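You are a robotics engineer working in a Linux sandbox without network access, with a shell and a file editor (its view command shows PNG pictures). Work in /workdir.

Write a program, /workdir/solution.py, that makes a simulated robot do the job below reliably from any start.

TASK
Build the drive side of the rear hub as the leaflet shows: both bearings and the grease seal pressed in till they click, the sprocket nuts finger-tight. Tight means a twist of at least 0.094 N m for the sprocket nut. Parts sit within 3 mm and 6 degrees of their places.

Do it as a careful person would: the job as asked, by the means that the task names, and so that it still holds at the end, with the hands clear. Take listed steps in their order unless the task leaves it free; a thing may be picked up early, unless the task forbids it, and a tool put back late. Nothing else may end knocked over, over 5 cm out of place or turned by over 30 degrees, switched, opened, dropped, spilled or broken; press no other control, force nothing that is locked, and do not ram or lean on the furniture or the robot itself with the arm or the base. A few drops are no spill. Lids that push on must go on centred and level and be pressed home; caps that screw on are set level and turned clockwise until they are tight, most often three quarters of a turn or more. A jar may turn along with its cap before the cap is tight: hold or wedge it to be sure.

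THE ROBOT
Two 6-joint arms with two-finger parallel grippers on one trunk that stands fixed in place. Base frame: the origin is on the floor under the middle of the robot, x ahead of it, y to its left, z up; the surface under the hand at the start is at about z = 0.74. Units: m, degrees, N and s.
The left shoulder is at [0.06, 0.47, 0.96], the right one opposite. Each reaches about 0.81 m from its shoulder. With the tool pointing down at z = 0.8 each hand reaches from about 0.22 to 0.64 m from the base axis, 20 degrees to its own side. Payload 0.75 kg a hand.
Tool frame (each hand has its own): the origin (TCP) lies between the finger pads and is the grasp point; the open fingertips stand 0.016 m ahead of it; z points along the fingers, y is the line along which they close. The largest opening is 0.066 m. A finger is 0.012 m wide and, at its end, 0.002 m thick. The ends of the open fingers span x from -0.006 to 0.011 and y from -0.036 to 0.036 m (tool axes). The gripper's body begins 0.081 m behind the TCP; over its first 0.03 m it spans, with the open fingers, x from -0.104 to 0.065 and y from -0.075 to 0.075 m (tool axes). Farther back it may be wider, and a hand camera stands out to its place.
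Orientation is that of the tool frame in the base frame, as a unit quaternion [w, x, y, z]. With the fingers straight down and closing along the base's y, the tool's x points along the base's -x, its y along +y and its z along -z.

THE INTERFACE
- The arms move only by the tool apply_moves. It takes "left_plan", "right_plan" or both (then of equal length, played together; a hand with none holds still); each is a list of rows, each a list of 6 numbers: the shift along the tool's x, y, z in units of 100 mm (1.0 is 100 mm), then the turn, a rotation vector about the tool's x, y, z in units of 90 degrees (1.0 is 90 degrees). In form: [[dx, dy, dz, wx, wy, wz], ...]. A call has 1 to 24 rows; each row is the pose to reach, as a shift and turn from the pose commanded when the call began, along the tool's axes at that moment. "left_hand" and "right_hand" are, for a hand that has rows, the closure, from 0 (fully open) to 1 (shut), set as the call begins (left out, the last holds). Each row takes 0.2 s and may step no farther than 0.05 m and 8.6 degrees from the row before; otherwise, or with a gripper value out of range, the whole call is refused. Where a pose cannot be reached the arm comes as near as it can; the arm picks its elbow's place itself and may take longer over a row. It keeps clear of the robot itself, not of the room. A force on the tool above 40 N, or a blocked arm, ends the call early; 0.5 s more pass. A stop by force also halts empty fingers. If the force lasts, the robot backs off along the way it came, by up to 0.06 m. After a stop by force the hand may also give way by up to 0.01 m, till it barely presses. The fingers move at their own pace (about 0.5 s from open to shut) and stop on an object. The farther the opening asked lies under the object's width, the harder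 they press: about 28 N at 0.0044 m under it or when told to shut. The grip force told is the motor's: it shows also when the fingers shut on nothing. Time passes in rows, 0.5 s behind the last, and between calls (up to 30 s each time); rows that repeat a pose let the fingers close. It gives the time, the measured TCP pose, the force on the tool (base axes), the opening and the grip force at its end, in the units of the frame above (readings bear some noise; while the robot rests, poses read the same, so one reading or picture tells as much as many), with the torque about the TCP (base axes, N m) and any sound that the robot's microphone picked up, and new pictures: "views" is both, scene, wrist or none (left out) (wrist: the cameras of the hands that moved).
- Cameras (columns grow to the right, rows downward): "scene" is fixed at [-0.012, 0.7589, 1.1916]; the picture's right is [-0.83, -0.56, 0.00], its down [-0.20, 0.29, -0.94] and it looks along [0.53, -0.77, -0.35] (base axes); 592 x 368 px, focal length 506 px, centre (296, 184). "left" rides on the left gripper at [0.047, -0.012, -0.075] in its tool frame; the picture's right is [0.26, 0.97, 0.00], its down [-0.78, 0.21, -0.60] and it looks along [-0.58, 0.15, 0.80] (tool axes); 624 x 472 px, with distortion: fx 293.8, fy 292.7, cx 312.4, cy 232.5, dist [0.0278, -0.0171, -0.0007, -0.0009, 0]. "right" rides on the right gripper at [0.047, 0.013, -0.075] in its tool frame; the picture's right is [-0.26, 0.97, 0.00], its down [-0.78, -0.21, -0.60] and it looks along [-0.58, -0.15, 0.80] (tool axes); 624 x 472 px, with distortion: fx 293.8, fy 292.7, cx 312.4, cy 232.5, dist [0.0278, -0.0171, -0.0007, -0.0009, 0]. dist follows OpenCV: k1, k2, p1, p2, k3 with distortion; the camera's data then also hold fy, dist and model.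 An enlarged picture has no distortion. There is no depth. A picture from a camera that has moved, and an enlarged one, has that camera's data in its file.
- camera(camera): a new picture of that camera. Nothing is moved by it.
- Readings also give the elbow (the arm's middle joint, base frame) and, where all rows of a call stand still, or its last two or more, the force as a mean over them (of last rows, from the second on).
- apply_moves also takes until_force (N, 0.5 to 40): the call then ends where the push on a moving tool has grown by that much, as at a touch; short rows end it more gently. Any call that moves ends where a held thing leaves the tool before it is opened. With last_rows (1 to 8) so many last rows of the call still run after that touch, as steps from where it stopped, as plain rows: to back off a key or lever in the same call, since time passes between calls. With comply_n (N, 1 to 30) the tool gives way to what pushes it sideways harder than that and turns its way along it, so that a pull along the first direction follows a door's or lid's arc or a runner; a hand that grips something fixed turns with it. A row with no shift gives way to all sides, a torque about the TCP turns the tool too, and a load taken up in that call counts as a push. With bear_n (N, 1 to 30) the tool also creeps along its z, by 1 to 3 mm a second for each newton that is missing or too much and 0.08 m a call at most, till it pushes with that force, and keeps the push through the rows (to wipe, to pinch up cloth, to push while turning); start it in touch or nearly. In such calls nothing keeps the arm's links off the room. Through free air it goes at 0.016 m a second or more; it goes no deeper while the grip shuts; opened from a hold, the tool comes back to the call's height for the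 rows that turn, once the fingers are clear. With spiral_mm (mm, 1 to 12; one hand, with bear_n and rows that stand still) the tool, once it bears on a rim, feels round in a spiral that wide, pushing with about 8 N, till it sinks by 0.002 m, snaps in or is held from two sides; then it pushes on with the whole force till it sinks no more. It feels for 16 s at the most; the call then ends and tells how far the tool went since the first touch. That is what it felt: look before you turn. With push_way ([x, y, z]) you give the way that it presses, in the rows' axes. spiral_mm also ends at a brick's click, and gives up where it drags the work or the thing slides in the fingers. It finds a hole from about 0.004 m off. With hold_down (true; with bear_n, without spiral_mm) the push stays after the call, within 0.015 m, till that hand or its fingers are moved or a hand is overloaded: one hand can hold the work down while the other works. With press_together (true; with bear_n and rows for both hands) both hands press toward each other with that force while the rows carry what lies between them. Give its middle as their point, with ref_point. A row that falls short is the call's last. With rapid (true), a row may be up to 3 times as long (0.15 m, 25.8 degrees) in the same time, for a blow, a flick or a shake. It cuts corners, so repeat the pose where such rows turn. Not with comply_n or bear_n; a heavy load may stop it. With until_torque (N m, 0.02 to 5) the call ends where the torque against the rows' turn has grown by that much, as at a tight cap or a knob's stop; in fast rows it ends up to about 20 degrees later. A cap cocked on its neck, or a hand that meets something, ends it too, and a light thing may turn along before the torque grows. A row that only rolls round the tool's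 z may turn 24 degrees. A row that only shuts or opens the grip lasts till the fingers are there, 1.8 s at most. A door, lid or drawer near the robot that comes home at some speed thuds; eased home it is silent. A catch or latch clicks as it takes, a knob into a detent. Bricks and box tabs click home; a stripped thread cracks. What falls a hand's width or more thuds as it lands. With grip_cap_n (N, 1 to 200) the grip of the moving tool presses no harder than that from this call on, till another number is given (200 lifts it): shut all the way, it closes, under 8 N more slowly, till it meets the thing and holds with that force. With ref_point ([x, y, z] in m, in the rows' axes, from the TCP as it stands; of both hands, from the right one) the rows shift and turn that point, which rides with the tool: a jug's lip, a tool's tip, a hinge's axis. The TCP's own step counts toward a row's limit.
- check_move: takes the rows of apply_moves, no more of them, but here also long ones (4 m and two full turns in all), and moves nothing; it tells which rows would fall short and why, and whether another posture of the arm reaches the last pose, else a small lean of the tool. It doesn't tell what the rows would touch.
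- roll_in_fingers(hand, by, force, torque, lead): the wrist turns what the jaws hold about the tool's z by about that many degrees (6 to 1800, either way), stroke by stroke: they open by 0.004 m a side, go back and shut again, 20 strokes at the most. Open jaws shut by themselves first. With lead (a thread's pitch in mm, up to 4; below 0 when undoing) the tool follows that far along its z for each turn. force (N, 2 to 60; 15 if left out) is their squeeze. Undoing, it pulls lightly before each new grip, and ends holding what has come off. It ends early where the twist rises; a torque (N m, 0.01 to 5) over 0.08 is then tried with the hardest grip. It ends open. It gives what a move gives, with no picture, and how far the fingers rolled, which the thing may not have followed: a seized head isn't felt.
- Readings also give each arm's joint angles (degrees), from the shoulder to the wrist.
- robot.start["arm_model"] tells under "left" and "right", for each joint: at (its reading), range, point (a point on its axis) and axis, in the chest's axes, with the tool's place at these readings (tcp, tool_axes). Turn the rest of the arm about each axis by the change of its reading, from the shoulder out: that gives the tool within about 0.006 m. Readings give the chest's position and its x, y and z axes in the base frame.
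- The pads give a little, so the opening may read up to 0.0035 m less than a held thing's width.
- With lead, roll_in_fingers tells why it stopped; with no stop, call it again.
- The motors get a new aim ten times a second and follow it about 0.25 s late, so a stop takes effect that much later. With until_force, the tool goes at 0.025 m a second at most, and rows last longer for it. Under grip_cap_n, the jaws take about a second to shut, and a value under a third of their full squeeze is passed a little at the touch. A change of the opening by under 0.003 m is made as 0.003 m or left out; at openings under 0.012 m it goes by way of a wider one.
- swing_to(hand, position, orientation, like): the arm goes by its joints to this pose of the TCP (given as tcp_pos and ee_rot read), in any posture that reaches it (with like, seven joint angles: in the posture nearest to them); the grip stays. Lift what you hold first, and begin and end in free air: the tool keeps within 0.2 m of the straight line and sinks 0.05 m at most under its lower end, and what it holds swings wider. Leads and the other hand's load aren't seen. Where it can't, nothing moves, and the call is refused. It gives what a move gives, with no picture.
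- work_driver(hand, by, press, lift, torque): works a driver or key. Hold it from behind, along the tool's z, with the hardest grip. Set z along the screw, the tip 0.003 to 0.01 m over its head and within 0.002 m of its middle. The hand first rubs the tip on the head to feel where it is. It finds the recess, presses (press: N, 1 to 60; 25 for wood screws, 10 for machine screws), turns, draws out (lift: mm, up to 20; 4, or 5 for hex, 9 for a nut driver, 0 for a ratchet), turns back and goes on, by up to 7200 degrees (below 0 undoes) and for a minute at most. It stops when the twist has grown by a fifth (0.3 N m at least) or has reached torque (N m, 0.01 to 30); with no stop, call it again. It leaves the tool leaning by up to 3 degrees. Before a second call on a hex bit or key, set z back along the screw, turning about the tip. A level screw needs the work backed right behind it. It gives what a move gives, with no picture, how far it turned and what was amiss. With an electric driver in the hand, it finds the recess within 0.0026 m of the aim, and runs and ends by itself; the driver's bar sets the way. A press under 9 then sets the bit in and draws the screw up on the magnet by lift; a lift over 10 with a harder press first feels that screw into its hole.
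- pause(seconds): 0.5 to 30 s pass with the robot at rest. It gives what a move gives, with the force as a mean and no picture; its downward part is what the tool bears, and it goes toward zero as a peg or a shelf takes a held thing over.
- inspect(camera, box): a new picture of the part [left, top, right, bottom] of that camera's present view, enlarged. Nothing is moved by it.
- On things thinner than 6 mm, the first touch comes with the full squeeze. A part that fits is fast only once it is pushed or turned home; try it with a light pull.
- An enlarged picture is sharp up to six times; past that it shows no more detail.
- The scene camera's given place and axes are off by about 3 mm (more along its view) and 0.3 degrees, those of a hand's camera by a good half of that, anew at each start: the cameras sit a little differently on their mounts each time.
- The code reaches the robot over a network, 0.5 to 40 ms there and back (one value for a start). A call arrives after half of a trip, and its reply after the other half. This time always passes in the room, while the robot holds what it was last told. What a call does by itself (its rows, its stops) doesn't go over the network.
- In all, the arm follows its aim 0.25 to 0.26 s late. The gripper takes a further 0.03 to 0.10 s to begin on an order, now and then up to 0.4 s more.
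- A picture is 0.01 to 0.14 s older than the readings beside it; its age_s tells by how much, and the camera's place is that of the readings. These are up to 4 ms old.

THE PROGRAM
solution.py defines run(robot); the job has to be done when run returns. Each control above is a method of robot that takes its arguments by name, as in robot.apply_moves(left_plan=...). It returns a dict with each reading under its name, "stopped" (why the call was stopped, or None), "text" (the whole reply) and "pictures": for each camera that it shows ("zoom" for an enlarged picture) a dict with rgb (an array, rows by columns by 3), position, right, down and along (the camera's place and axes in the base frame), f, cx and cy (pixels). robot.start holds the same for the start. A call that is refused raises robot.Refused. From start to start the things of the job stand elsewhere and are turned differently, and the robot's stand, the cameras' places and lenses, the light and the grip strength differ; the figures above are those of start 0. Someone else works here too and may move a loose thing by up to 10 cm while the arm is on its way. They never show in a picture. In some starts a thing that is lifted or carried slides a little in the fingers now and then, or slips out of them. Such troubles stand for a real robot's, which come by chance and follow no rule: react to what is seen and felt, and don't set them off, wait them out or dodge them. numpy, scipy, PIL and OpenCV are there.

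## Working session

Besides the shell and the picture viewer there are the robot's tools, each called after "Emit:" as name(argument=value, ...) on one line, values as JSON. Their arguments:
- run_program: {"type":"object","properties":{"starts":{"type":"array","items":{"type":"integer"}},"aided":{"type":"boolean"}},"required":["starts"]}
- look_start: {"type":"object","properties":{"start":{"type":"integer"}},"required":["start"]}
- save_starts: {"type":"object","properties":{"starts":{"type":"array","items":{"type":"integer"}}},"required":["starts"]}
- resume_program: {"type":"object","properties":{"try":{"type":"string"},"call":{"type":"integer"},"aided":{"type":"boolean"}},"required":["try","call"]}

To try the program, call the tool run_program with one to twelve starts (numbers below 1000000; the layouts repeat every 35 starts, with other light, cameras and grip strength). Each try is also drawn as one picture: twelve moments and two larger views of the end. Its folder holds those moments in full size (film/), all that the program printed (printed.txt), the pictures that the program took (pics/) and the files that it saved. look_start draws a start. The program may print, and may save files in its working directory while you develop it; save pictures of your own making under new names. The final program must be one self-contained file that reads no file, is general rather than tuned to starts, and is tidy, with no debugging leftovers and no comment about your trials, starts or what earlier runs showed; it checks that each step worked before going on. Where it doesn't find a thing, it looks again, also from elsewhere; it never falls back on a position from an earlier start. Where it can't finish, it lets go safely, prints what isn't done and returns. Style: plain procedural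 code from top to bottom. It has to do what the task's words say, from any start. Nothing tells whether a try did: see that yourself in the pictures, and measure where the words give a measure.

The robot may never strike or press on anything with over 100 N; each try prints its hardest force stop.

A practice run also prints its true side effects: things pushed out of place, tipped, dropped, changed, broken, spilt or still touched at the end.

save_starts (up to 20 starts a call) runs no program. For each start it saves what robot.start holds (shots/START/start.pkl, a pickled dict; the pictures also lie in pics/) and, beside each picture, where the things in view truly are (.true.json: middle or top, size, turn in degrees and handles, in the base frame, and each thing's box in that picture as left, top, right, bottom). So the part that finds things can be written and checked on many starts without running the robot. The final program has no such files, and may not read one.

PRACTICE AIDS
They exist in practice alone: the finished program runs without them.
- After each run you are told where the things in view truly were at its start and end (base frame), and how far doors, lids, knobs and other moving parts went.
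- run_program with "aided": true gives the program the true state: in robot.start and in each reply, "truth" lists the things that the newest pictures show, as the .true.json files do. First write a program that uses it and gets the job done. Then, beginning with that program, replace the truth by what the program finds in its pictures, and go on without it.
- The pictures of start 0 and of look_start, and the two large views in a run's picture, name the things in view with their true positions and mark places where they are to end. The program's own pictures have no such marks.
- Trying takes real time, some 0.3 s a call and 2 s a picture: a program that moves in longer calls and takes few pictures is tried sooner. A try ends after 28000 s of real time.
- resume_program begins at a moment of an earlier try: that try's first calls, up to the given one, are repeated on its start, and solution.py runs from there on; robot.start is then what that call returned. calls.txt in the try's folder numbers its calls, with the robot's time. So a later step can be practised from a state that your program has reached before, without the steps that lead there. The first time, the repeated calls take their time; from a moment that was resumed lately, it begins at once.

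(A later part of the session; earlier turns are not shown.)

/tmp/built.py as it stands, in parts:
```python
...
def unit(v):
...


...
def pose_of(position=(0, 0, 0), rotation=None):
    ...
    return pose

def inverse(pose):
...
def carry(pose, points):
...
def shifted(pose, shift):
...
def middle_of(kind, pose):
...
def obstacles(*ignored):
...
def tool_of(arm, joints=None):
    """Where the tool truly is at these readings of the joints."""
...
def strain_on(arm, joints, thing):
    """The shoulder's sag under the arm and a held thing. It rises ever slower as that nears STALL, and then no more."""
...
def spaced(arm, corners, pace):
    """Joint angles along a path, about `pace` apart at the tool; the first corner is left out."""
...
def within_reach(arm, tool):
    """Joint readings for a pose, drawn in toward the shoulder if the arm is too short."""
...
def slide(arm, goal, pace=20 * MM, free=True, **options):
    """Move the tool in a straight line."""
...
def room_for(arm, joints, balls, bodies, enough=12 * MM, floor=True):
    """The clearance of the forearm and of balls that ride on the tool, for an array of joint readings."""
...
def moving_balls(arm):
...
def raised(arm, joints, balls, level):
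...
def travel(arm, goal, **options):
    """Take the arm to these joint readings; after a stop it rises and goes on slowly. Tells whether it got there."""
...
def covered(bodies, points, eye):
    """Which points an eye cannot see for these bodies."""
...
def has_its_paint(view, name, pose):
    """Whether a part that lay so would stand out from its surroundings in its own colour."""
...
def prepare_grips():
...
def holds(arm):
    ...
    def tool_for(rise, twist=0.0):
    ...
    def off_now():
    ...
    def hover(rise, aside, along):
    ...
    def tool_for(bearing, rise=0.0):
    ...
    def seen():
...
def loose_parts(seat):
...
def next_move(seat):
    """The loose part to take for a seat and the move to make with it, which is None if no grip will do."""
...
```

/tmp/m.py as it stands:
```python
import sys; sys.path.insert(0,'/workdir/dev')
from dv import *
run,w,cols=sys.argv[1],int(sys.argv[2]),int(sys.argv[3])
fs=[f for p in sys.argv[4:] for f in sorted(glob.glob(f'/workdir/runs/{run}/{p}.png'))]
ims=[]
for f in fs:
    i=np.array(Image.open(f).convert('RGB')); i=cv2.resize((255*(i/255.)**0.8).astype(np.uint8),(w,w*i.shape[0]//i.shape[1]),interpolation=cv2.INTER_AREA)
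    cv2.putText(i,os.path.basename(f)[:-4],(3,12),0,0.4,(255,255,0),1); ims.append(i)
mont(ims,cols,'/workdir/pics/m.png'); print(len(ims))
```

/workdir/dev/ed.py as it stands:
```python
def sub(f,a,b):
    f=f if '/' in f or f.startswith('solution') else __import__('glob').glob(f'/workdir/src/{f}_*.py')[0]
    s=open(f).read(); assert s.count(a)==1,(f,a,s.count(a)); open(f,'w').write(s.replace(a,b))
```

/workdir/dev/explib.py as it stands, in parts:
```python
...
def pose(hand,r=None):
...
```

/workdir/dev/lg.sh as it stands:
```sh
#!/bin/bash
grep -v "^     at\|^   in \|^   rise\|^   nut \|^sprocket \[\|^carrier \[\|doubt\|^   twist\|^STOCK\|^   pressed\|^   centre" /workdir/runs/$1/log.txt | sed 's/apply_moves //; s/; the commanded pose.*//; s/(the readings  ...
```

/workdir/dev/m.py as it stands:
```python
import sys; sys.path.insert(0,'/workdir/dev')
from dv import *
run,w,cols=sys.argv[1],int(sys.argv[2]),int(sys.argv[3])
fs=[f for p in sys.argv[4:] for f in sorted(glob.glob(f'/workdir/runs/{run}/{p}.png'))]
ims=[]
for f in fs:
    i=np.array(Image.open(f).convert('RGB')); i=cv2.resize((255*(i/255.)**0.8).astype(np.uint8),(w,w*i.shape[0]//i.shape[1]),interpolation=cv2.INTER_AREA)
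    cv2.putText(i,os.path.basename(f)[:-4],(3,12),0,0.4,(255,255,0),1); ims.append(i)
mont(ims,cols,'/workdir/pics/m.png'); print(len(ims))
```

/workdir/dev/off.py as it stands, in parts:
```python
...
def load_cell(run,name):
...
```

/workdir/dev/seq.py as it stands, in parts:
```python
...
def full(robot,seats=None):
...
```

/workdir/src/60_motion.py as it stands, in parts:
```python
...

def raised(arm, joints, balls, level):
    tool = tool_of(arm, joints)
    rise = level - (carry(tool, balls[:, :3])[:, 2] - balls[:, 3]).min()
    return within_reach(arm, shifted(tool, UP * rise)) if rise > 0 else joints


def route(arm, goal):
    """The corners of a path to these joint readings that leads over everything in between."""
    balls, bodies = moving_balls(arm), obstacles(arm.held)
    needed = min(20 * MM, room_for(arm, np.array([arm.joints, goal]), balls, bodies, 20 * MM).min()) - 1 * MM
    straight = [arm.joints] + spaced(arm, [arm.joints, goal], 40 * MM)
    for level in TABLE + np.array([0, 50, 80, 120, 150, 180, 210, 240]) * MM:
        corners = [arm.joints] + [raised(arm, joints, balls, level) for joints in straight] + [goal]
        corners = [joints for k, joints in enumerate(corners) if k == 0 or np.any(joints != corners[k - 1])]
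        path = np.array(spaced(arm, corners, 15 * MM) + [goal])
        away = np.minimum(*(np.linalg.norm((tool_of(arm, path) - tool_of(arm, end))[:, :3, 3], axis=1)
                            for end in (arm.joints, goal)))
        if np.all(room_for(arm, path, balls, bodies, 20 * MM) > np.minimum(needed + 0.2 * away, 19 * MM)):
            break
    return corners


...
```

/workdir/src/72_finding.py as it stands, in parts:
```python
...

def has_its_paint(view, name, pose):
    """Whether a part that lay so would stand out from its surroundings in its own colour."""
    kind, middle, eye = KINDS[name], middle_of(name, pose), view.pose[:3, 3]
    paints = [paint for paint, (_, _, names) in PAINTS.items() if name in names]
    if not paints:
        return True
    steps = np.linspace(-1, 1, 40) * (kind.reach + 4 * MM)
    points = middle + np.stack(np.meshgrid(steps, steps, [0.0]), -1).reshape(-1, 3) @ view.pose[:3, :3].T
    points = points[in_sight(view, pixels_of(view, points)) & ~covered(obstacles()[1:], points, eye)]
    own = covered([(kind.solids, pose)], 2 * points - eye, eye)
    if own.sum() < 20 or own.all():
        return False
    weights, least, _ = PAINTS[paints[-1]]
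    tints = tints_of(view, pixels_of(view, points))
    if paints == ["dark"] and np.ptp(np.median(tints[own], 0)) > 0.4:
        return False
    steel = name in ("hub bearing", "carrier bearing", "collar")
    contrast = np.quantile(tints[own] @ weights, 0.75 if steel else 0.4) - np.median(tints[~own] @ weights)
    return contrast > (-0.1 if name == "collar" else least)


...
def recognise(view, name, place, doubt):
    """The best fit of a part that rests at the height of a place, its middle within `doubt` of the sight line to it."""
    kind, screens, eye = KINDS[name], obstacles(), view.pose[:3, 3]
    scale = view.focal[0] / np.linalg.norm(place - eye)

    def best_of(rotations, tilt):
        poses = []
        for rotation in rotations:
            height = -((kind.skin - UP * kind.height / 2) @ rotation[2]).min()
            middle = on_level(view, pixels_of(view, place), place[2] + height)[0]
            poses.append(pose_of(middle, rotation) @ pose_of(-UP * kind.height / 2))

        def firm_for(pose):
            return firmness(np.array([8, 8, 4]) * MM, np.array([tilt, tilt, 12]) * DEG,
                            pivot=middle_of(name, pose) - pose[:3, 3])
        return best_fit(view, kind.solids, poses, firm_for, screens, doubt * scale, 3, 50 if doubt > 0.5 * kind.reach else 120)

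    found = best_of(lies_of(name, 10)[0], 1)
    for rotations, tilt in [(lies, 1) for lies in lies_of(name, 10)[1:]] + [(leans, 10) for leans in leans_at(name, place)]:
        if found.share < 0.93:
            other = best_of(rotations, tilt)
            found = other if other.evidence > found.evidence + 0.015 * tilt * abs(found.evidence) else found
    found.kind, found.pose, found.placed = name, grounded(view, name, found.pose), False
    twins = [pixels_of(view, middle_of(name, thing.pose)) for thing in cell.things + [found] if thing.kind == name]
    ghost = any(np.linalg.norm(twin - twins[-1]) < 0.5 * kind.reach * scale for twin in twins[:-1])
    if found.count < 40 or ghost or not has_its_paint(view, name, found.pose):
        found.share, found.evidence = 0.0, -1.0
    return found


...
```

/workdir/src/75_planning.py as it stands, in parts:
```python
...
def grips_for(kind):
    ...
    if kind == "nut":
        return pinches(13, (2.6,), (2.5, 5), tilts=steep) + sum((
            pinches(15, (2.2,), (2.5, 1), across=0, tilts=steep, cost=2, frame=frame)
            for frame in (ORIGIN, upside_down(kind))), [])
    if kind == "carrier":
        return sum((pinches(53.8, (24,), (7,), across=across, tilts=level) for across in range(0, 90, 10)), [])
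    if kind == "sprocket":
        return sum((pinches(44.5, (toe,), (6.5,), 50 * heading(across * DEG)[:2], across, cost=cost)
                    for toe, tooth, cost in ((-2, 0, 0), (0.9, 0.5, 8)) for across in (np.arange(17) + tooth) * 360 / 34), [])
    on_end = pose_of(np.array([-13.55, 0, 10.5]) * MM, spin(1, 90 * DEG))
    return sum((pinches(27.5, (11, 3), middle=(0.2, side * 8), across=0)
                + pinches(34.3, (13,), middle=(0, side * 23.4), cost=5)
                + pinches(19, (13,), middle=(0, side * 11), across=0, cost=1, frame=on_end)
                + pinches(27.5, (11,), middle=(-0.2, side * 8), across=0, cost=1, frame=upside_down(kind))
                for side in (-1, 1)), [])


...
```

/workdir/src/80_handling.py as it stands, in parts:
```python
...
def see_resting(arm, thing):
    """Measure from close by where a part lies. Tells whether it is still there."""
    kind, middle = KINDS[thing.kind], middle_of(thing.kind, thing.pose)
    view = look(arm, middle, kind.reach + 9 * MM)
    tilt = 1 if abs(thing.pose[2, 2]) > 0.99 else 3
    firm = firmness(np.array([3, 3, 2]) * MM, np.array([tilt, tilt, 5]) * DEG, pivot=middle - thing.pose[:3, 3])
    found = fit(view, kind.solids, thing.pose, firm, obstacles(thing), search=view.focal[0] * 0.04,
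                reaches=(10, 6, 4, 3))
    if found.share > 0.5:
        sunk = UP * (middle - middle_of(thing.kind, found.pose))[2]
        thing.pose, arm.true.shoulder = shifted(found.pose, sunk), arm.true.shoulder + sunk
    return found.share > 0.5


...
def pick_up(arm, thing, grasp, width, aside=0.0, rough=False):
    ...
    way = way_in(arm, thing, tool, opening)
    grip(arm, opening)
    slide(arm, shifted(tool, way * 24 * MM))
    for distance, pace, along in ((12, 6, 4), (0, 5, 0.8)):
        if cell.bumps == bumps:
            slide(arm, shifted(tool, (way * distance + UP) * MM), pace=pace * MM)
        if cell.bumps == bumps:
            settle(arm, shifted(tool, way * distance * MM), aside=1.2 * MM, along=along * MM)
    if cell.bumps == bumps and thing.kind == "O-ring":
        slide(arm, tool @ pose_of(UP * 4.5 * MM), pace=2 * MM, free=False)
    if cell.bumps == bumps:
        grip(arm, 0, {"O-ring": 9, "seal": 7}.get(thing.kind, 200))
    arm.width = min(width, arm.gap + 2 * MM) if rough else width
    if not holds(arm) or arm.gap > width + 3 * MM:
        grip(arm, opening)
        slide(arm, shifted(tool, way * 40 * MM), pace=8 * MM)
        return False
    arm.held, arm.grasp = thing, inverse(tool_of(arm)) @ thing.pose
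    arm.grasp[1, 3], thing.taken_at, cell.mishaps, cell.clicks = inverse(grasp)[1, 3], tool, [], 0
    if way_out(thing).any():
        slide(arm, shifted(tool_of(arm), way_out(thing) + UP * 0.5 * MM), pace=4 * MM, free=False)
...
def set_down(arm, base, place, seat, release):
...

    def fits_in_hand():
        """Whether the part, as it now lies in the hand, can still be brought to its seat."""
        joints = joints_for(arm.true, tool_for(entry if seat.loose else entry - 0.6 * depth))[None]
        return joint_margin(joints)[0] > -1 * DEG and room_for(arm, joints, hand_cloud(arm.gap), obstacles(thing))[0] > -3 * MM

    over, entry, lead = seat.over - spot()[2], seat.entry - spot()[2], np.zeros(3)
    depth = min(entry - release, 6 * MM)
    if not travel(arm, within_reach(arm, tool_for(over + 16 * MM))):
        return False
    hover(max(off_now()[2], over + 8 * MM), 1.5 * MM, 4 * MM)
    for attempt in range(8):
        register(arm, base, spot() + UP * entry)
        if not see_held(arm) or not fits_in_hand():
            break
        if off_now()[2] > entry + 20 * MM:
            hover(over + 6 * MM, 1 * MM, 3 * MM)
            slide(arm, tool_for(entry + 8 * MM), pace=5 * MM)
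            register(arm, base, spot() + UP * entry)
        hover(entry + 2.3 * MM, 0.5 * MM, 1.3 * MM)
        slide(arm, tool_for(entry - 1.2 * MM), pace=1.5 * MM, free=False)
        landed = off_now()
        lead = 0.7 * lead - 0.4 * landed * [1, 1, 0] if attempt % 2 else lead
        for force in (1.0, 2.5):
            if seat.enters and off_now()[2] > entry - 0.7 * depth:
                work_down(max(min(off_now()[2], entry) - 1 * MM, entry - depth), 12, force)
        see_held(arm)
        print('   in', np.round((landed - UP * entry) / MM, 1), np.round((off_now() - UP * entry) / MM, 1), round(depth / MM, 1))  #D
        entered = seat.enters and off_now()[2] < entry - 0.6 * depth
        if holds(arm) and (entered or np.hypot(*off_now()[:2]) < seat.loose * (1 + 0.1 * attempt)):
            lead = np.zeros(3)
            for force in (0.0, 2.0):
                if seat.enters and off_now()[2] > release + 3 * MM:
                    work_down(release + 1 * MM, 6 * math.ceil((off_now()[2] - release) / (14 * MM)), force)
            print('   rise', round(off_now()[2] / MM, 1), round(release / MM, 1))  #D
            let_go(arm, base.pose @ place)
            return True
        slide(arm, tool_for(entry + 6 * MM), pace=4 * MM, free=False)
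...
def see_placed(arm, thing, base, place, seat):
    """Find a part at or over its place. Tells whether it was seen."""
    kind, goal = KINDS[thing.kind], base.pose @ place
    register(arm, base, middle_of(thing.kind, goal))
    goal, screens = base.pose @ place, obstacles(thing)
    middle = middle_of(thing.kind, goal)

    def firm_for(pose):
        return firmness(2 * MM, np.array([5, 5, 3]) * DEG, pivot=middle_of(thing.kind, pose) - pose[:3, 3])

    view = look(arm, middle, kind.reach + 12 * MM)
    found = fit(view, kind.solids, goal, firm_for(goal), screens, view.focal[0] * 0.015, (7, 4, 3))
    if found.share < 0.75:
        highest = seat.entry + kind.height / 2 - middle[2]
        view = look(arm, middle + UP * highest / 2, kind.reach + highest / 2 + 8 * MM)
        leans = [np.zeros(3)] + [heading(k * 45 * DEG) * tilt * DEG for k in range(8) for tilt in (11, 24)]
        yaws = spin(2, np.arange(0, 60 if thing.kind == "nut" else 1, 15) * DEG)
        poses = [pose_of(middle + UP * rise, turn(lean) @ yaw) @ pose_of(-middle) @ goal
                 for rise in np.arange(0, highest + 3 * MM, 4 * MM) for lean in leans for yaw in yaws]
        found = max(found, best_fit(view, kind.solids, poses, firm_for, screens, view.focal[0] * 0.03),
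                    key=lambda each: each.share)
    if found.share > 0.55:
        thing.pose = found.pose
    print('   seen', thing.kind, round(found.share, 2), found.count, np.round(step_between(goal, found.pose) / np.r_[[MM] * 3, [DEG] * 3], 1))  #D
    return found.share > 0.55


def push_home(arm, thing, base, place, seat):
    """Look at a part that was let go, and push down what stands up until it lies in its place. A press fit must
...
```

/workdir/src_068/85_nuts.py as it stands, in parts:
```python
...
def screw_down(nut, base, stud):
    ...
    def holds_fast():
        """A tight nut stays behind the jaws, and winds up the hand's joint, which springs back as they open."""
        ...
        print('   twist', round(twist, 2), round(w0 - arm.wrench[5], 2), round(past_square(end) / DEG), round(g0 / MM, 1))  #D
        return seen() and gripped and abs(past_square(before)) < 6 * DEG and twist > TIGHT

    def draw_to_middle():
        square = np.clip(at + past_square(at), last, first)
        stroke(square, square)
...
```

```bash
cd /workdir; python3 dev/m.py 069_start54 400 3 f023 f024 f026; cat src/40_vision.py
```

```text
3


# ---------------------------------------------------------------- pictures and the fitting of outlines

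def view_of(picture):
    """A picture with its optics; `pose` is the camera's (x right, y down, z along) in the base frame."""
    axes = Rotation.from_matrix(np.array([picture["right"], picture["down"], picture["along"]]).T).as_matrix()
    rgb = np.asarray(picture["rgb"])
    return SimpleNamespace(rgb=rgb, tone=np.sqrt(rgb.astype(np.float32) / 255 + 0.01), fields={},
                           pose=pose_of(picture["position"], axes), size=np.array(rgb.shape[1::-1]),
                           blind=np.zeros(rgb.shape[:2], np.uint8),
                           focal=np.array([picture["f"], picture.get("fy", picture["f"])], float),
                           centre=np.array([picture["cx"], picture["cy"]], float) - PIXEL_MIDDLE,
                           lens=np.array(picture.get("dist", np.zeros(5)), float))


PIXEL_MIDDLE = 0.5


def pixels_of(view, points):
    """Pixels of points in the base frame; those behind the camera land far outside of the picture."""
    local = (np.asarray(points) - view.pose[:3, 3]) @ view.pose[:3, :3]
    flat = np.clip(local[..., :2] / np.maximum(local[..., 2:], 1e-4), -50, 50)
    if view.lens.any():
        k1, k2, p1, p2 = view.lens[:4]
        x, y = flat[..., :1], flat[..., 1:]
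        rr = np.minimum(x * x + y * y, 2.5)
        flat = flat * (1 + k1 * rr + k2 * rr * rr) + np.concatenate(
            [2 * p1 * x * y + p2 * (rr + 2 * x * x), p1 * (rr + 2 * y * y) + 2 * p2 * x * y], -1)
    return flat * view.focal + view.centre


def rays_of(view, pixels):
    flat = (np.asarray(pixels, float).reshape(-1, 2) - view.centre) / view.focal
    if view.lens.any():
        flat = cv2.undistortPoints(flat[:, None], np.eye(3), view.lens)[:, 0]
    return unit(np.c_[flat, np.ones(len(flat))]) @ view.pose[:3, :3].T


def on_level(view, pixels, height):
    rays = rays_of(view, pixels)
    return view.pose[:3, 3] + rays * (height - view.pose[2, 3]) / np.minimum(rays[:, 2:], -1e-3)


def sample(image, pixels):
    pixels = np.asarray(pixels, np.float32)
    flat = pixels.reshape(-1, 2)
    padded = np.vstack([flat, np.zeros((-len(flat) % 512 + 512, 2), np.float32)]).reshape(-1, 512, 2)
    values = cv2.remap(image, padded, None, cv2.INTER_LINEAR, borderMode=cv2.BORDER_REPLICATE)
    return values.reshape((-1,) + image.shape[2:])[:len(flat)].reshape(pixels.shape[:-1] + image.shape[2:])


def in_sight(view, pixels):
    x, y = pixels[..., 0], pixels[..., 1]
    inside = (x > 3) & (y > 3) & (x < view.size[0] - 4) & (y < view.size[1] - 4)
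    return inside & (view.blind[(y * inside).astype(int), (x * inside).astype(int)] == 0)


def edge_field(view, blur):
    """Per pixel the direction of the edge there as a doubled angle, of a length near 1 on clear edges."""
    if blur not in view.fields:
        smooth = cv2.GaussianBlur(view.tone, (0, 0), 0.8)
        gx, gy = (cv2.Sobel(smooth, cv2.CV_32F, *order, scale=1 / 8) for order in ((1, 0), (0, 1)))
        power = (gx * gx + gy * gy).mean(2)
        floor = max(12 * float(np.quantile(power[::4, ::4], 0.3)), 0.006 ** 2)
        field = np.dstack([(gx * gx - gy * gy).mean(2), (2 * gx * gy).mean(2)]) / (power + floor)[..., None]
        view.fields[blur] = cv2.GaussianBlur(field, (0, 0), blur) if blur else field
    return view.fields[blur]


def outline(view, solids, pose, screens=(), most=700):
    """Points (in the body's frame) and directions of the edges of a body that a view should show."""
    eye = carry(inverse(pose), view.pose[:3, 3])
    points, tangents, outward = map(np.vstack, zip(*[edges for solid in solids for edges in edges_of(solid, eye)]))
    keep = np.flatnonzero(in_sight(view, pixels_of(view, carry(pose, points))))
    keep = keep[np.linspace(0, len(keep) - 1, min(len(keep), 3 * most)).astype(int)]
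    probes = points + 0.15 * MM * outward
    keep = keep[~hidden_by(solids, probes[keep], eye)]
    for others, their_pose in screens:
        relative = inverse(their_pose) @ pose
        keep = keep[~hidden_by(others, carry(relative, probes[keep]), carry(relative, eye))]
    return points[keep], tangents[keep]


def drawn(view, points, tangents, pose):
    """Pixels of outline points and the unit normals to the outline there."""
    pixels = pixels_of(view, carry(pose, points))
    along = unit(pixels_of(view, carry(pose, points + 0.05 * MM * tangents)) - pixels)
    return pixels, along[..., ::-1] * [1, -1]


def agreement(view, pixels, normals, blur=0):
    """Per outline point, how well the picture has an edge of that direction there (-1 to 1)."""
    field, x, y = sample(edge_field(view, blur), pixels), normals[..., 0], normals[..., 1]
    return (field[..., 0] * (x * x - y * y) + field[..., 1] * (2 * x * y)) * in_sight(view, pixels)


def best_shift(view, pixels, normals, reach):
    """The shift in the picture, up to `reach` pixels, that lays an outline best on the edges."""
    every = max(1, len(pixels) // 250)
    pixels, normals = pixels[::every], normals[::every]
    stride = max(1.0, reach / 16)
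    steps = np.arange(-reach, reach + 0.1, stride)
    shifts = np.stack(np.meshgrid(steps, steps), -1).reshape(-1, 2)
    scores = agreement(view, pixels + shifts[:, None], normals, 1 if stride < 2 else 2).mean(1)
    return shifts[scores.argmax()]


def edges_across(view, pixels, normals, reach):
    """Offsets along each normal of the picture's edges within `reach` pixels, and their weights."""
    offsets = np.arange(-reach - 2, reach + 2.1, 0.5)
    line = pixels[:, None] + offsets[:, None] * normals[:, None]
    side = normals[:, None, ::-1] * [1, -1]
    tones = sum(sample(view.tone, line + k * side) for k in (-1, 0, 1)) / 3
    slope = np.sqrt((tones[:, 3:] - tones[:, :-3] + tones[:, 2:-1] - tones[:, 1:-2]) ** 2 @ np.ones(3, np.float32))
    before, here, after = slope[:, :-2], slope[:, 1:-1], slope[:, 2:]
    where = offsets[2:-3] + 0.25 + 0.25 * (after - before) / np.maximum(2 * here - before - after, 1e-9)
    peak = (here > before) & (here >= after)
    where = np.where(peak, where, 0)
    clarity = agreement(view, pixels[:, None] + where[..., None] * normals[:, None], normals[:, None])
    return where, peak * np.clip(clarity, 0, 1) ** 2 * np.minimum(here / 0.12, 1) ** 0.5


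def pixel_slopes(view, points, normals, origin):
    """How far outline points move along their normals per shift and turn (about origin) of the body."""
    base = pixels_of(view, points)
    slopes = np.stack([((pixels_of(view, points + 1e-5 * axis) - base) * normals).sum(1) / 1e-5
                       for axis in np.eye(3)], 1)
    return np.c_[slopes, np.cross(points - origin, slopes)]


def firmness(shift, tilt, axes=ORIGIN[:3, :3], pivot=(0, 0, 0)):
    """The information matrix of a pose known to these standard deviations, along the given axes and about a
    pivot that lies so far from its origin."""
    both = lever(pivot).T @ np.kron(np.eye(2), axes)
    return both @ np.diag(1 / np.r_[np.ones(3) * shift, np.ones(3) * tilt] ** 2) @ both.T


def fit(view, solids, pose, firm, screens=(), search=0, reaches=(9, 6, 4, 3)):
    """Lay a body's outline on the edges of a view, held to the expected pose with the information `firm`. The
    result has the pose, the share of the outline that met an edge, its count of points, its information, and as
    its evidence the length of outline that met an edge less that which didn't."""
    expected = pose
    result = SimpleNamespace(pose=pose, share=0.0, count=0, firm=np.zeros((6, 6)), evidence=-1.0)
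    for reach in ((0,) if search else ()) + tuple(reaches):
        points, tangents = outline(view, solids, pose, screens)
        if len(points) < 12:
            return result
        pixels, normals = drawn(view, points, tangents, pose)
        slopes = pixel_slopes(view, carry(pose, points), normals, pose[:3, 3])
        if not reach:
            shift = best_shift(view, pixels, normals, search)
            pose = nudged(pose, np.linalg.solve(slopes.T @ slopes + 0.05 * firm, slopes.T @ (normals @ shift)))
            continue
        where, weight = edges_across(view, pixels, normals, reach)
        trust, step, pull = min(1.0, 60 / len(slopes)), np.zeros(6), step_between(pose, expected)
        for width in np.geomspace(reach / 2.2, max(0.7, reach / 6), 8):
            miss = where - (slopes @ step)[:, None]
            vote = weight * np.exp(-0.5 * (miss / width) ** 2)
            vote /= vote.sum(1, keepdims=True) + 0.15
            seen = slopes.T * vote.sum(1) @ slopes * trust / width ** 2
            step = np.linalg.solve(seen + firm, slopes.T @ (vote * where).sum(1) * trust / width ** 2 + firm @ pull)
        pose = nudged(pose, step)
        met = (weight * (np.abs(where - (slopes @ step)[:, None]) < 1.3)).max(1) > 0.1
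        result = SimpleNamespace(pose=pose, share=float(met.mean()), count=len(met), firm=seen, evidence=-1.0)
    flat = pixels * np.linalg.norm(pose[:3, 3] - view.pose[:3, 3]) / view.focal
    lengths = np.minimum(KDTree(flat).query(flat, 3)[0][:, 1:].mean(1), 4 * MM)
    result.evidence = float(lengths @ np.where(met, 1, -1))
    return result


def best_fit(view, solids, poses, firm_for, screens=(), search=12, tries=3, detail=50):
    """The best of the fits that start from the most promising of many poses."""
    starts, steps = [], np.linspace(-search, search, 2 * math.ceil(search / 4) + 1)
    shifts = np.stack(np.meshgrid(steps, steps), -1).reshape(-1, 1, 2)
    for pose in poses:
        points, tangents = outline(view, solids, pose, most=detail)
        score, shift = -1.0, np.zeros(3)
        if len(points) >= 12:
            pixels, normals = drawn(view, points, tangents, pose)
            scores = agreement(view, pixels + shifts, normals, 2).mean(1)
            middle = carry(pose, points).mean(0)
            moved = on_level(view, pixels_of(view, middle) + shifts[scores.argmax()], middle[2])[0]
            score, shift = scores.max(), moved - middle
        starts.append((score, shifted(pose, shift)))
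    starts.sort(key=lambda start: -start[0])
    fits = [fit(view, solids, pose, firm_for(pose), screens) for k, (score, pose) in enumerate(starts[:tries])
            if k == 0 or score > max(0.12, 0.7 * starts[0][0])]
    return max(fits, key=lambda found: found.evidence)
```

View /workdir/pics/m.png

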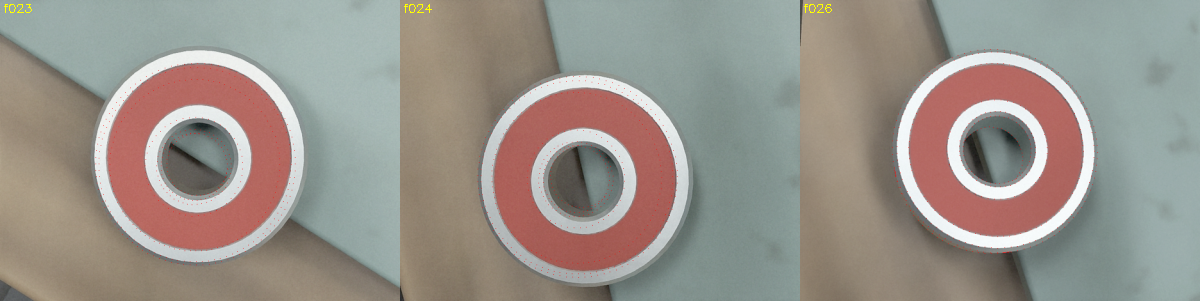

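```bash
cd /workdir/dev; export OMP_NUM_THREADS=1; rm -rf ../src_069; cp -r ../src ../src_069; cat > e1.py <<'E'
from ed import sub
sub('80','''    found = fit(view, kind.solids, thing.pose, firm, obstacles(thing), search=view.focal[0] * 0.04,
                reaches=(10, 6, 4, 3))
    if found.share > 0.5:
''','''    found = None
    for nearer in np.outer([0, 6, -6, 12], unit(view.pose[:3, 3] - middle)) * MM:
        if found is None or found.share < 0.75:
            other = fit(view, kind.solids, shifted(thing.pose, nearer), firm, obstacles(thing), view.focal[0] * 0.04,
                        (10, 6, 4, 3))
            found = other if found is None or other.share > found.share + 0.1 else found
    if found.share > 0.5:
''')
sub('80','''    hover(max(off_now()[2], over + 8 * MM), 1.5 * MM, 4 * MM)
    for attempt in range(8):
''','''    hover(max(off_now()[2], over + 8 * MM), 1.5 * MM, 4 * MM)
    if not holds(arm):
        return False
    for attempt in range(8):
''')
sub('80','''    if not travel(arm, within_reach(arm, tool_for(over + 16 * MM))):
        return False
''','''    if not travel(arm, within_reach(arm, tool_for(over + 16 * MM))) or not holds(arm):
        return False
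''')
sub('80','seat.loose * (1 + 0.1 * attempt)','seat.loose * (1 + 0.18 * attempt)')
sub('80','''    if found.share > 0.55:
        thing.pose = found.pose
    print('   seen', thing.kind,''','''    seen = found.share > 0.55 and (not cell.mishaps or has_its_paint(view, thing.kind, found.pose, screens))
    if seen:
        thing.pose = found.pose
    print('   seen' if seen else '   unseen', thing.kind,''')
sub('80','''    return found.share > 0.55


def push_home''','''    return seen


def push_home''')
sub('80','''    """Find a part at or over its place. Tells whether it was seen."""''','''    """Find a part at or over its place. Tells whether it was seen; if it may have slipped, also by its colour."""''')
sub('72','def has_its_paint(view, name, pose):','def has_its_paint(view, name, pose, screens):')
sub('72','~covered(obstacles()[1:], points, eye)]','~covered(screens[1:], points, eye)]')
sub('72','has_its_paint(view, name, found.pose):','has_its_paint(view, name, found.pose, screens):')
sub('75','((-2, 0, 0), (0.9, 0.5, 8))','((-2, 0, 0), (1.5, 0.5, 6))')
sub('80','''    if cell.bumps == bumps and thing.kind == "O-ring":
        slide(arm, tool @ pose_of(UP * 4.5 * MM), pace=2 * MM, free=False)
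''','''    if cell.bumps == bumps and thing.kind == "O-ring":
        slide(arm, tool @ pose_of(UP * 4.5 * MM), pace=2 * MM, free=False)
    if cell.bumps == bumps and thing.kind == "sprocket" and carry(grasp, TOES)[:, 2].min() > 0:
        slide(arm, shifted(tool, -UP * 2.5 * MM), pace=1.5 * MM, free=False)
''')
sub('60','''def raised(arm, joints, balls, level):
    tool = tool_of(arm, joints)
    rise = level - (carry(tool, balls[:, :3])[:, 2] - balls[:, 3]).min()
    return within_reach(arm, shifted(tool, UP * rise)) if rise > 0 else joints


def route(arm, goal):
    """The corners of a path to these joint readings that leads over everything in between."""
    balls, bodies = moving_balls(arm), obstacles(arm.held)
    needed = min(20 * MM, room_for(arm, np.array([arm.joints, goal]), balls, bodies, 20 * MM).min()) - 1 * MM
    straight = [arm.joints] + spaced(arm, [arm.joints, goal], 40 * MM)
    for level in TABLE + np.array([0, 50, 80, 120, 150, 180, 210, 240]) * MM:
        corners = [arm.joints] + [raised(arm, joints, balls, level) for joints in straight] + [goal]
        corners = [joints for k, joints in enumerate(corners) if k == 0 or np.any(joints != corners[k - 1])]
        path = np.array(spaced(arm, corners, 15 * MM) + [goal])
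        away = np.minimum(*(np.linalg.norm((tool_of(arm, path) - tool_of(arm, end))[:, :3, 3], axis=1)
                            for end in (arm.joints, goal)))
        if np.all(room_for(arm, path, balls, bodies, 20 * MM) > np.minimum(needed + 0.2 * away, 19 * MM)):
            break
    return corners
''','''def raised(arm, path, rises):
    """The joint readings of a path with the tool so much higher."""
    return np.array([within_reach(arm, shifted(tool, UP * rise)) if abs(rise) > 0.1 * MM else joints
                     for joints, tool, rise in zip(path, tool_of(arm, path), rises)])


def low_levels(arm, path, levels, balls, bodies):
    """New levels for the lowest point of hand and part along a path, which keep low over the things there."""
    lowest, left = np.full(len(path), 0.2), np.arange(1, len(path) - 1)
    lowest[[0, -1]] = levels[[0, -1]]
    for level in np.arange(26, 200, 12) * MM:
        if len(left):
            clear = room_for(arm, raised(arm, path[left], level - levels[left]), balls, bodies, 24 * MM) > 23 * MM
            lowest[left[clear]], left = level, left[~clear]
    places = tool_of(arm, path)[:, :2, 3]
    apart = np.linalg.norm(places[:, None] - places, axis=2)
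    return (lowest - 1.5 * apart).max(1)


def route(arm, goal):
    """The corners of a path to these joint readings that leads over everything in between. A part is carried low, as
    it may be dropped, unless the arm has to lift it early."""
    balls, bodies = moving_balls(arm), obstacles(arm.held)
    needed = min(20 * MM, room_for(arm, np.array([arm.joints, goal]), balls, bodies, 20 * MM).min()) - 1 * MM
    straight = np.array([arm.joints] + spaced(arm, [arm.joints, goal], (25 if arm.held else 40) * MM))
    upward = tool_of(arm, straight)[:, 2]
    levels = (upward[:, :3] @ balls[:, :3].T + upward[:, 3:] - balls[:, 3]).min(1)
    choices = [np.maximum(levels, TABLE + level * MM) for level in (0, 50, 80, 120, 150, 180, 210, 240)]
    if arm.held and strain_on(arm, straight, arm.held).max() < 0.85 * STALL:
        choices.insert(0, low_levels(arm, straight, levels, balls, bodies))
    for choice in choices:
        corners = [arm.joints, *raised(arm, straight, choice - levels), goal]
        corners = [joints for k, joints in enumerate(corners) if k == 0 or np.abs(joints - corners[k - 1]).max() > 1e-9]
        path = np.array(spaced(arm, corners, 15 * MM) + [goal])
        away = np.minimum(*(np.linalg.norm((tool_of(arm, path) - tool_of(arm, end))[:, :3, 3], axis=1)
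                            for end in (arm.joints, goal)))
        if np.all(room_for(arm, path, balls, bodies, 20 * MM) > np.minimum(needed + 0.2 * away, 19 * MM)):
            break
    return corners
''')
E
python3 e1.py; grep -n "raised\|has_its_paint" ../src/*.py | cut -c1-120; cat pl12.py | head -30
```

```text
../src/60_motion.py:243:def raised(arm, path, rises):
../src/60_motion.py:255:            clear = room_for(arm, raised(arm, path[left], level - levels[left]), balls, bodies, 
../src/60_motion.py:274:        corners = [arm.joints, *raised(arm, straight, choice - levels), goal]
../src/72_finding.py:84:def has_its_paint(view, name, pose, screens):
../src/72_finding.py:177:    if found.count < 40 or ghost or not has_its_paint(view, name, found.pose, screens):
../src/80_handling.py:394:    seen = found.share > 0.55 and (not cell.mishaps or has_its_paint(view, thing.kind, found.p
from off import *
import sys,time
prepare_grips()
def end(th,site,side,number):
    K=KINDS[th.kind]; b=site.cost[side,:,number].argmin(); T=site.pose@K.turns[b]@K.grips[number]; arm=cell.arms[side]; J=joints_for(arm.true,T)
    return f'[{r1(site.pose[:2,3])} tl {angle_between(T[:3,2],-UP)/DEG:.0f} e {J[2]/DEG:.0f} s {strain_on(arm,J,th)/DEG:.2f} c {site.cost[side,b,number]:.1f}]'
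for s in map(int,sys.argv[1:]):
    for c,k in (('s7',8),('s11',12)):
        try: load_cell(f'068_start{s}',c)
        except FileNotFoundError: continue
        seat=SEATS[k]; th=loose_parts(seat)
        if not th: continue
        th=th[0]; mv,cost=way_for(th,seat,False)
        if cost>=REGRIP+4: mv,cost=way_for(th,seat,True)
        print(s,seat.kind,round(cost,1),' ; '.join(HANDS[m[0]][0]+end(th,m[2],m[0],m[1])+'>'+end(th,m[3],m[0],m[1]) for m in mv),flush=True)
```

```bash
cd /workdir/dev; export OMP_NUM_THREADS=1; cat > t_route.py <<'E'
from off import *
import sys,time
prepare_grips()
for s in map(int,sys.argv[1:]):
    for k in (0,1,2,6,7,8,9,10,11,12,13):
        try: load_cell(f'068_start{s}','stock' if k==0 else f's{k-1}')
        except FileNotFoundError: continue
        seat=SEATS[k]
        if not loose_parts(seat): continue
        th,mv=next_move(seat)
        if not mv: continue
        side,number,here,there=mv; K=KINDS[th.kind]; arm=cell.arms[side]
        b,a=here.cost[side,:,number].argmin(),there.cost[side,:,number].argmin(); G=K.grips[number]
        th.pose=th.pose@K.turns[b]; arm.held=th; arm.grasp=inverse(G); arm.gap=K.widths[number]
        arm.joints=within_reach(arm,shifted(th.pose@G,UP*.03)); T=there.pose@K.turns[a]@G
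        goal=within_reach(arm,shifted(T,UP*(seat.over+.016-there.pose[2,3] if there.place is not None else .025)))
        t0=time.time(); C=np.array(route(arm,goal)); dt=time.time()-t0
        P=(tool_of(arm,C)@arm.grasp); M=np.array([middle_of(th.kind,p) for p in P])/MM
        rows=len(spaced(arm,list(C),.042))
        print(s,th.kind,f'{dt:.1f}s rows {rows}',' '.join(f'{np.hypot(*m[:2]):.0f}:{m[2]:.0f}' for m in M[::max(1,len(M)//11)]),flush=True); arm.held=None
E
python3 t_route.py 38 41 46
```

```text
38 tube 0.0s rows 24 343:31 320:36 297:37 272:37 247:38 221:38 196:38 172:50 152:50 138:49 133:49 140:36 157:35
38 hub bearing 0.1s rows 45 212:36 191:35 171:37 150:39 131:67 111:98 91:125 72:124 53:137 33:157 14:166 0:151
38 rubber 0.1s rows 25 339:40 323:49 306:64 288:66 269:67 248:68 226:69 202:56 177:55 150:66 121:91 91:122 60:120
38 O-ring 0.1s rows 16 309:46 291:52 274:53 255:41 236:30 216:30 196:30 175:30 154:47 133:75 111:102 89:114 67:121 44:149 22:160 0:147
38 sleeve 0.1s rows 27 232:33 209:39 187:39 165:51 144:51 123:67 103:96 84:122 65:121 48:132 31:156 15:167 0:155
38 nut 0.1s rows 37 150:35 153:31 156:32 161:32 166:38 172:44 179:44 186:44 193:44 201:44 208:44 216:43 223:38
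38 carrier bearing 0.2s rows 43 337:32 312:39 287:43 262:45 238:46 214:46 190:46 166:46 142:57 118:94 94:130 69:140 43:149 17:168 0:151
38 seal 0.1s rows 14 193:34 182:43 170:56 158:69 145:69 132:82 118:94 103:109 89:130 74:142 59:142 44:153 29:164 15:163 0:149
38 collar 0.2s rows 40 199:40 181:37 165:38 148:39 132:61 116:85 101:109 85:124 70:141 55:148 41:153 26:171 13:169 0:162
38 sprocket 0.1s rows 20 291:43 291:186 269:179 246:183 223:187 200:189 178:192 155:193 134:194 113:194 93:193 75:192 57:190 41:187 26:183 12:179 0:186 0:148
38 nut 0.3s rows 35 204:35 190:31 176:32 162:32 149:35 136:57 123:79 109:101 95:120 82:128 68:139 54:139
41 tube 0.1s rows 42 160:53 148:63 136:63 124:72 114:88 103:103 93:120 83:126 72:132 61:133 48:145 35:164 20:183 5:182
41 hub bearing 0.1s rows 28 353:36 340:57 315:59 290:61 265:50 239:39 213:40 186:40 160:40 133:65 107:103 80:122 53:137 27:166 0:151
41 rubber 0.0s rows 12 324:40 302:36 280:48 257:61 235:61 212:61 188:62 165:61 141:61 117:87 92:120 68:120 44:110
41 O-ring 0.1s rows 13 307:46 287:52 265:52 244:40 221:28 198:40 175:40 151:45 127:78 102:112 77:114 52:148 26:160 0:146
41 sleeve 0.1s rows 10 188:37 171:33 153:33 134:48 116:77 97:105 78:117 59:117 39:141 20:165 0:152
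41 carrier 0.1s rows 14 179:50 179:191 159:191 139:191 119:191 99:191 79:191 59:191 39:191 20:191 0:191 0:165
41 carrier bearing 0.1s rows 17 342:36 326:32 309:33 291:33 273:33 255:33 236:33 216:33 196:34 176:34 155:33 134:64 112:96 90:129 68:141 46:153 23:164 1:151
41 seal 0.2s rows 36 268:34 251:56 226:47 200:37 175:39 149:40 125:77 100:112 77:124 54:136 33:157 12:164 1:149
41 collar 0.2s rows 34 180:40 164:38 148:43 132:67 115:92 98:116 81:128 64:136 47:148 31:164 15:170 0:161
41 sprocket 0.1s rows 20 291:43 291:176 267:177 244:180 222:182 200:184 179:185 159:186 139:187 120:187 102:186 84:185 67:184 50:182 33:180 17:178 1:176 1:148
41 nut 0.1s rows 9 181:35 160:31 140:58 121:87 102:115 85:127 70:127 57:127 50:139 49:130
46 tube 0.1s rows 34 220:31 209:72 191:73 171:76 150:101 127:113 105:107 82:130 60:137 39:171 19:183 0:170
46 hub bearing 0.1s rows 10 179:36 158:44 137:59 118:88 99:116 81:116 63:116 46:141 30:164 15:164 0:151
46 rubber 0.1s rows 18 346:40 346:121 323:122 300:124 277:125 253:126 230:127 206:128 183:129 160:129 137:128 114:127 93:126 73:125 56:123 45:122 44:121 44:110
46 O-ring 0.1s rows 19 308:45 293:42 278:44 263:45 249:35 235:36 221:37 207:37 193:38 179:38 164:38 149:38 133:64 117:91 99:119 81:118 62:133 42:163 22:161 0:147
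46 sleeve 0.1s rows 14 175:37 160:34 145:46 131:59 117:79 103:99 90:118 77:118 64:118 53:134 41:150 30:166 20:166 10:165 0:152
46 carrier 0.1s rows 16 204:50 204:191 184:191 164:192 145:192 125:192 106:192 88:192 69:192 51:192 34:192 17:191 0:191 0:165
46 carrier bearing 0.1s rows 15 330:34 310:39 290:39 269:38 248:38 226:37 205:37 183:36 161:36 138:62 116:95 93:118 70:130 47:153 24:165 1:151
46 seal 0.2s rows 36 355:34 327:47 298:63 268:66 236:67 203:44 171:44 138:66 106:112 75:149 45:146 17:165 1:149
46 collar 0.1s rows 9 146:40 126:63 107:92 88:120 71:144 55:144 40:147 25:168 12:168 0:155
46 sprocket 0.1s rows 20 291:43 291:176 268:179 244:184 221:187 198:190 175:193 153:194 132:195 111:195 92:194 74:193 57:191 41:188 26:184 13:179 1:176 1:148
46 nut 0.3s rows 27 156:35 147:41 138:56 129:71 121:85 113:99 105:114 97:128 89:128 81:128 73:140 65:139 57:139 50:132
```

```bash
cd /workdir; ls runs/068_start53 | grep -v "^[fv][0-9]\|cell$"; head -c 1500 runs/068_start53/printed.txt; grep -B3 -A12 "LEFT" <(dev/lg.sh 068_start53 150) | head -70
```

```text
calls.txt
film
film.png
fits.txt
log.txt
pics
printed.txt
solution.py
stop1466.png
stop752.png
real 4867 cpu 533 mem 358 done 16 | Not done: nut
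== tube right [-164 52 0] t 0 -> [0 0 26] t 0 cost 0.2 3.2
 !! 287 (right hand): LEFT
 PICK FAILED 0.0 True
 refound ['tube [-162.1, 48.6, 23.3] t0 0.94'] call 294
== tube right [-162 49 0] t 0 -> [0 0 26] t 0 cost 0.2 3.2
 !! 305 (right hand): LEFT
 seen tube 0.74 165 [-4.4 0.3 38.7 1.4 9.5 0.1]
 NOT HOME
== tube right [-4 0 65] t 10 -> [0 0 26] t 0 cost 0.2 3.3
 PICK FAILED 66.1 False
 refound ['tube [-159.4, 50.3, 23.3] t0 0.98'] call 322
== tube right [-159 50 0] t 0 -> [0 0 26] t 0 cost 0.2 3.2
 seen tube 0.92 142 [1.3 -0.4 2.4 -0.3 -1.3 0 ]
DONE tube call 358
== hub bearing left [99 253 0] t 0 -> [0 0 74] t 0 cost 0.5 1.7
 !! 371 (left hand): LEFT
 PICK FAILED 0.0 True
 refound ['hub bearing [98.6, 252.8, 6.2] t1 0.95'] call 378
== hub bearing left [99 253 0] t 1 -> [0 0 74] t 0 cost 0.6 1.9
 seen hub bearing 0.99 361 [-0 0 1.6 -0.2 0 -0 ]
 !! 423 heard: snap
 seen hub bearing 0.98 359 [-0 0 0.3 -0.1 -0 0 ]
DONE hub bearing call 428
== rubber left [-35 150 0] t 0 -> [-44 0 61] t 0 cost 0.3 2.1
 seen rubber 0.88 372 [-0.2 0.6 0.8 -0.1 -0.2 0.5]
DONE rubber call 455
== rubber left [-35 275 0] t 0 -> [0 44 61] t 0 cost 0.3 2.4
 seen rubber 0.87 385 [0.1 -0.6 0.9 -0 -0.1 0.3]
--
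 PICK FAILED 20.9 False
 refound ['nut [-1.9, 49.8, 114.0] t0 0.96'] call 1533
== nut right [-2 50 109] t 0 -> [51 -1 105] t 0 cost 1.2 0.6
 !! 1548 (right hand): LEFT
 seen nut 0.15 220 [0 2.1 0.1 0.4 -0.2 -0.4]
 seen nut 0.29 248 [0 -0.1 -0.2 0.3 0.5 0.1]
 refound ['nut [2.3, -47.2, 113.0] t0 0.91'] call 1565
 NOT HOME
FAILED nut call 1565
Not done: nut
```

```bash
cd /workdir/dev; export OMP_NUM_THREADS=1; ls ../runs/069_start38/pics | sed -n '200,216p'; cat ../runs/069_start38/pics/$(ls ../runs/069_start38/pics | grep zoom.json | head -1); grep -h "DROP\|refound\|DONE\|FAILED" ../runs/069_start{45,48}/log.txt | sed 's/truth.*//; s/sim 0 real [0-9]*//' | cut -c1-110; grep -h "DROP \(O-ring\|sleeve\)" ../runs/069_start{40,45,48,54}/log.txt | cut -c1-140
```

```text
1195_zoom.png
1198_zoom.json
1198_zoom.png
119_zoom.json
119_zoom.png
1216_zoom.json
1216_zoom.png
1217_zoom.json
1217_zoom.png
1219_zoom.json
1219_zoom.png
121_zoom.json
121_zoom.png
122_zoom.json
122_zoom.png
1233_zoom.json
1233_zoom.png
{"position": [0.4198, 0.0022, 0.9712], "right": [-0.7131, 0.6917, -0.1145], "down": [0.2997, 0.4485, 0.842], "along": [0.6338, 0.5661, -0.5271], "f": 519.4, "cx": 312.1, "cy": 385.0, "age_s": 0.096}   refound ['rubber [-135.5, -142.8, 10.0] t0 0.95']  call 157
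DONE rubber  call 188
  DROP tube 202 14/24 at [-74.  25. 204.] 
   PICK FAILED 12.3 True
   refound ['tube [-151.4, 6.4, 9.7] t90 0.92']  call 255
DONE tube  call 300
  DROP hub bearing 315 18/32 at [ 51. 121. 180.] 
   PICK FAILED 65.9 False
   refound ['hub bearing [55.0, 120.4, 6.1] t0 0.94']  call 348
   PICK FAILED 65.9 False
   refound ['hub bearing [10.0, 192.4, 6.1] t0 0.96']  call 353
DONE hub bearing  call 402
  DROP O-ring 422 11/14 at [ 30.  74. 175.] 
   PICK FAILED 12.0 False
   refound []  call 639
FAILED O-ring  call 715
  DROP sleeve 730 29/35 at [  8.  54. 176.] 
   refound []  call 829
FAILED sleeve  call 909
  DROP tube 149 8/18 at [-53. 126. 203.] 
   refound ['tube [-50.8, 123.9, 23.3] t0 0.95']  call 184
DONE tube  call 229
  DROP hub bearing 247 10/16 at [ 79. 148. 176.] 
   PICK FAILED 66.1 False
   refound []  call 379
FAILED hub bearing  call 461
  DROP rubber 476 5/10 at [ 29. 141. 125.] 
   refound ['rubber [33.1, 136.2, 10.0] t0 0.97']  call 497
  DROP rubber 512 28/39 at [ 18. 105. 140.] 
   refound ['hub bearing [76.7, 149.6, 6.0] t0 0.90']  call 620
DONE rubber  call 647
  DROP O-ring 666 13/20 at [ 55. 119. 179.] 
   PICK FAILED 11.9 False
   refound ['O-ring [30.5, 110.6, 2.1] t1 0.73']  call 865
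DONE O-ring  call 986
  DROP O-ring 422 11/14 at [ 30.  74. 175.] truth [([70.0, 91.0, 9.0], 163, -17.0)]
  DROP sleeve 730 29/35 at [  8.  54. 176.] truth [([2.0, 41.0, 67.0], 180, 45.0)]
  DROP O-ring 666 13/20 at [ 55. 119. 179.] truth [([26.0, 115.0, 12.0], 24, -26.0)]
  DROP O-ring 610 2/14 at [ 65. 320. 109.] truth [([72.0, 290.0, 14.0], 28, -91.0)]
  DROP sleeve 970 12/24 at [ -8. 217. 179.] truth [([-13.0, 207.0, 7.0], 0, 131.0)]
```

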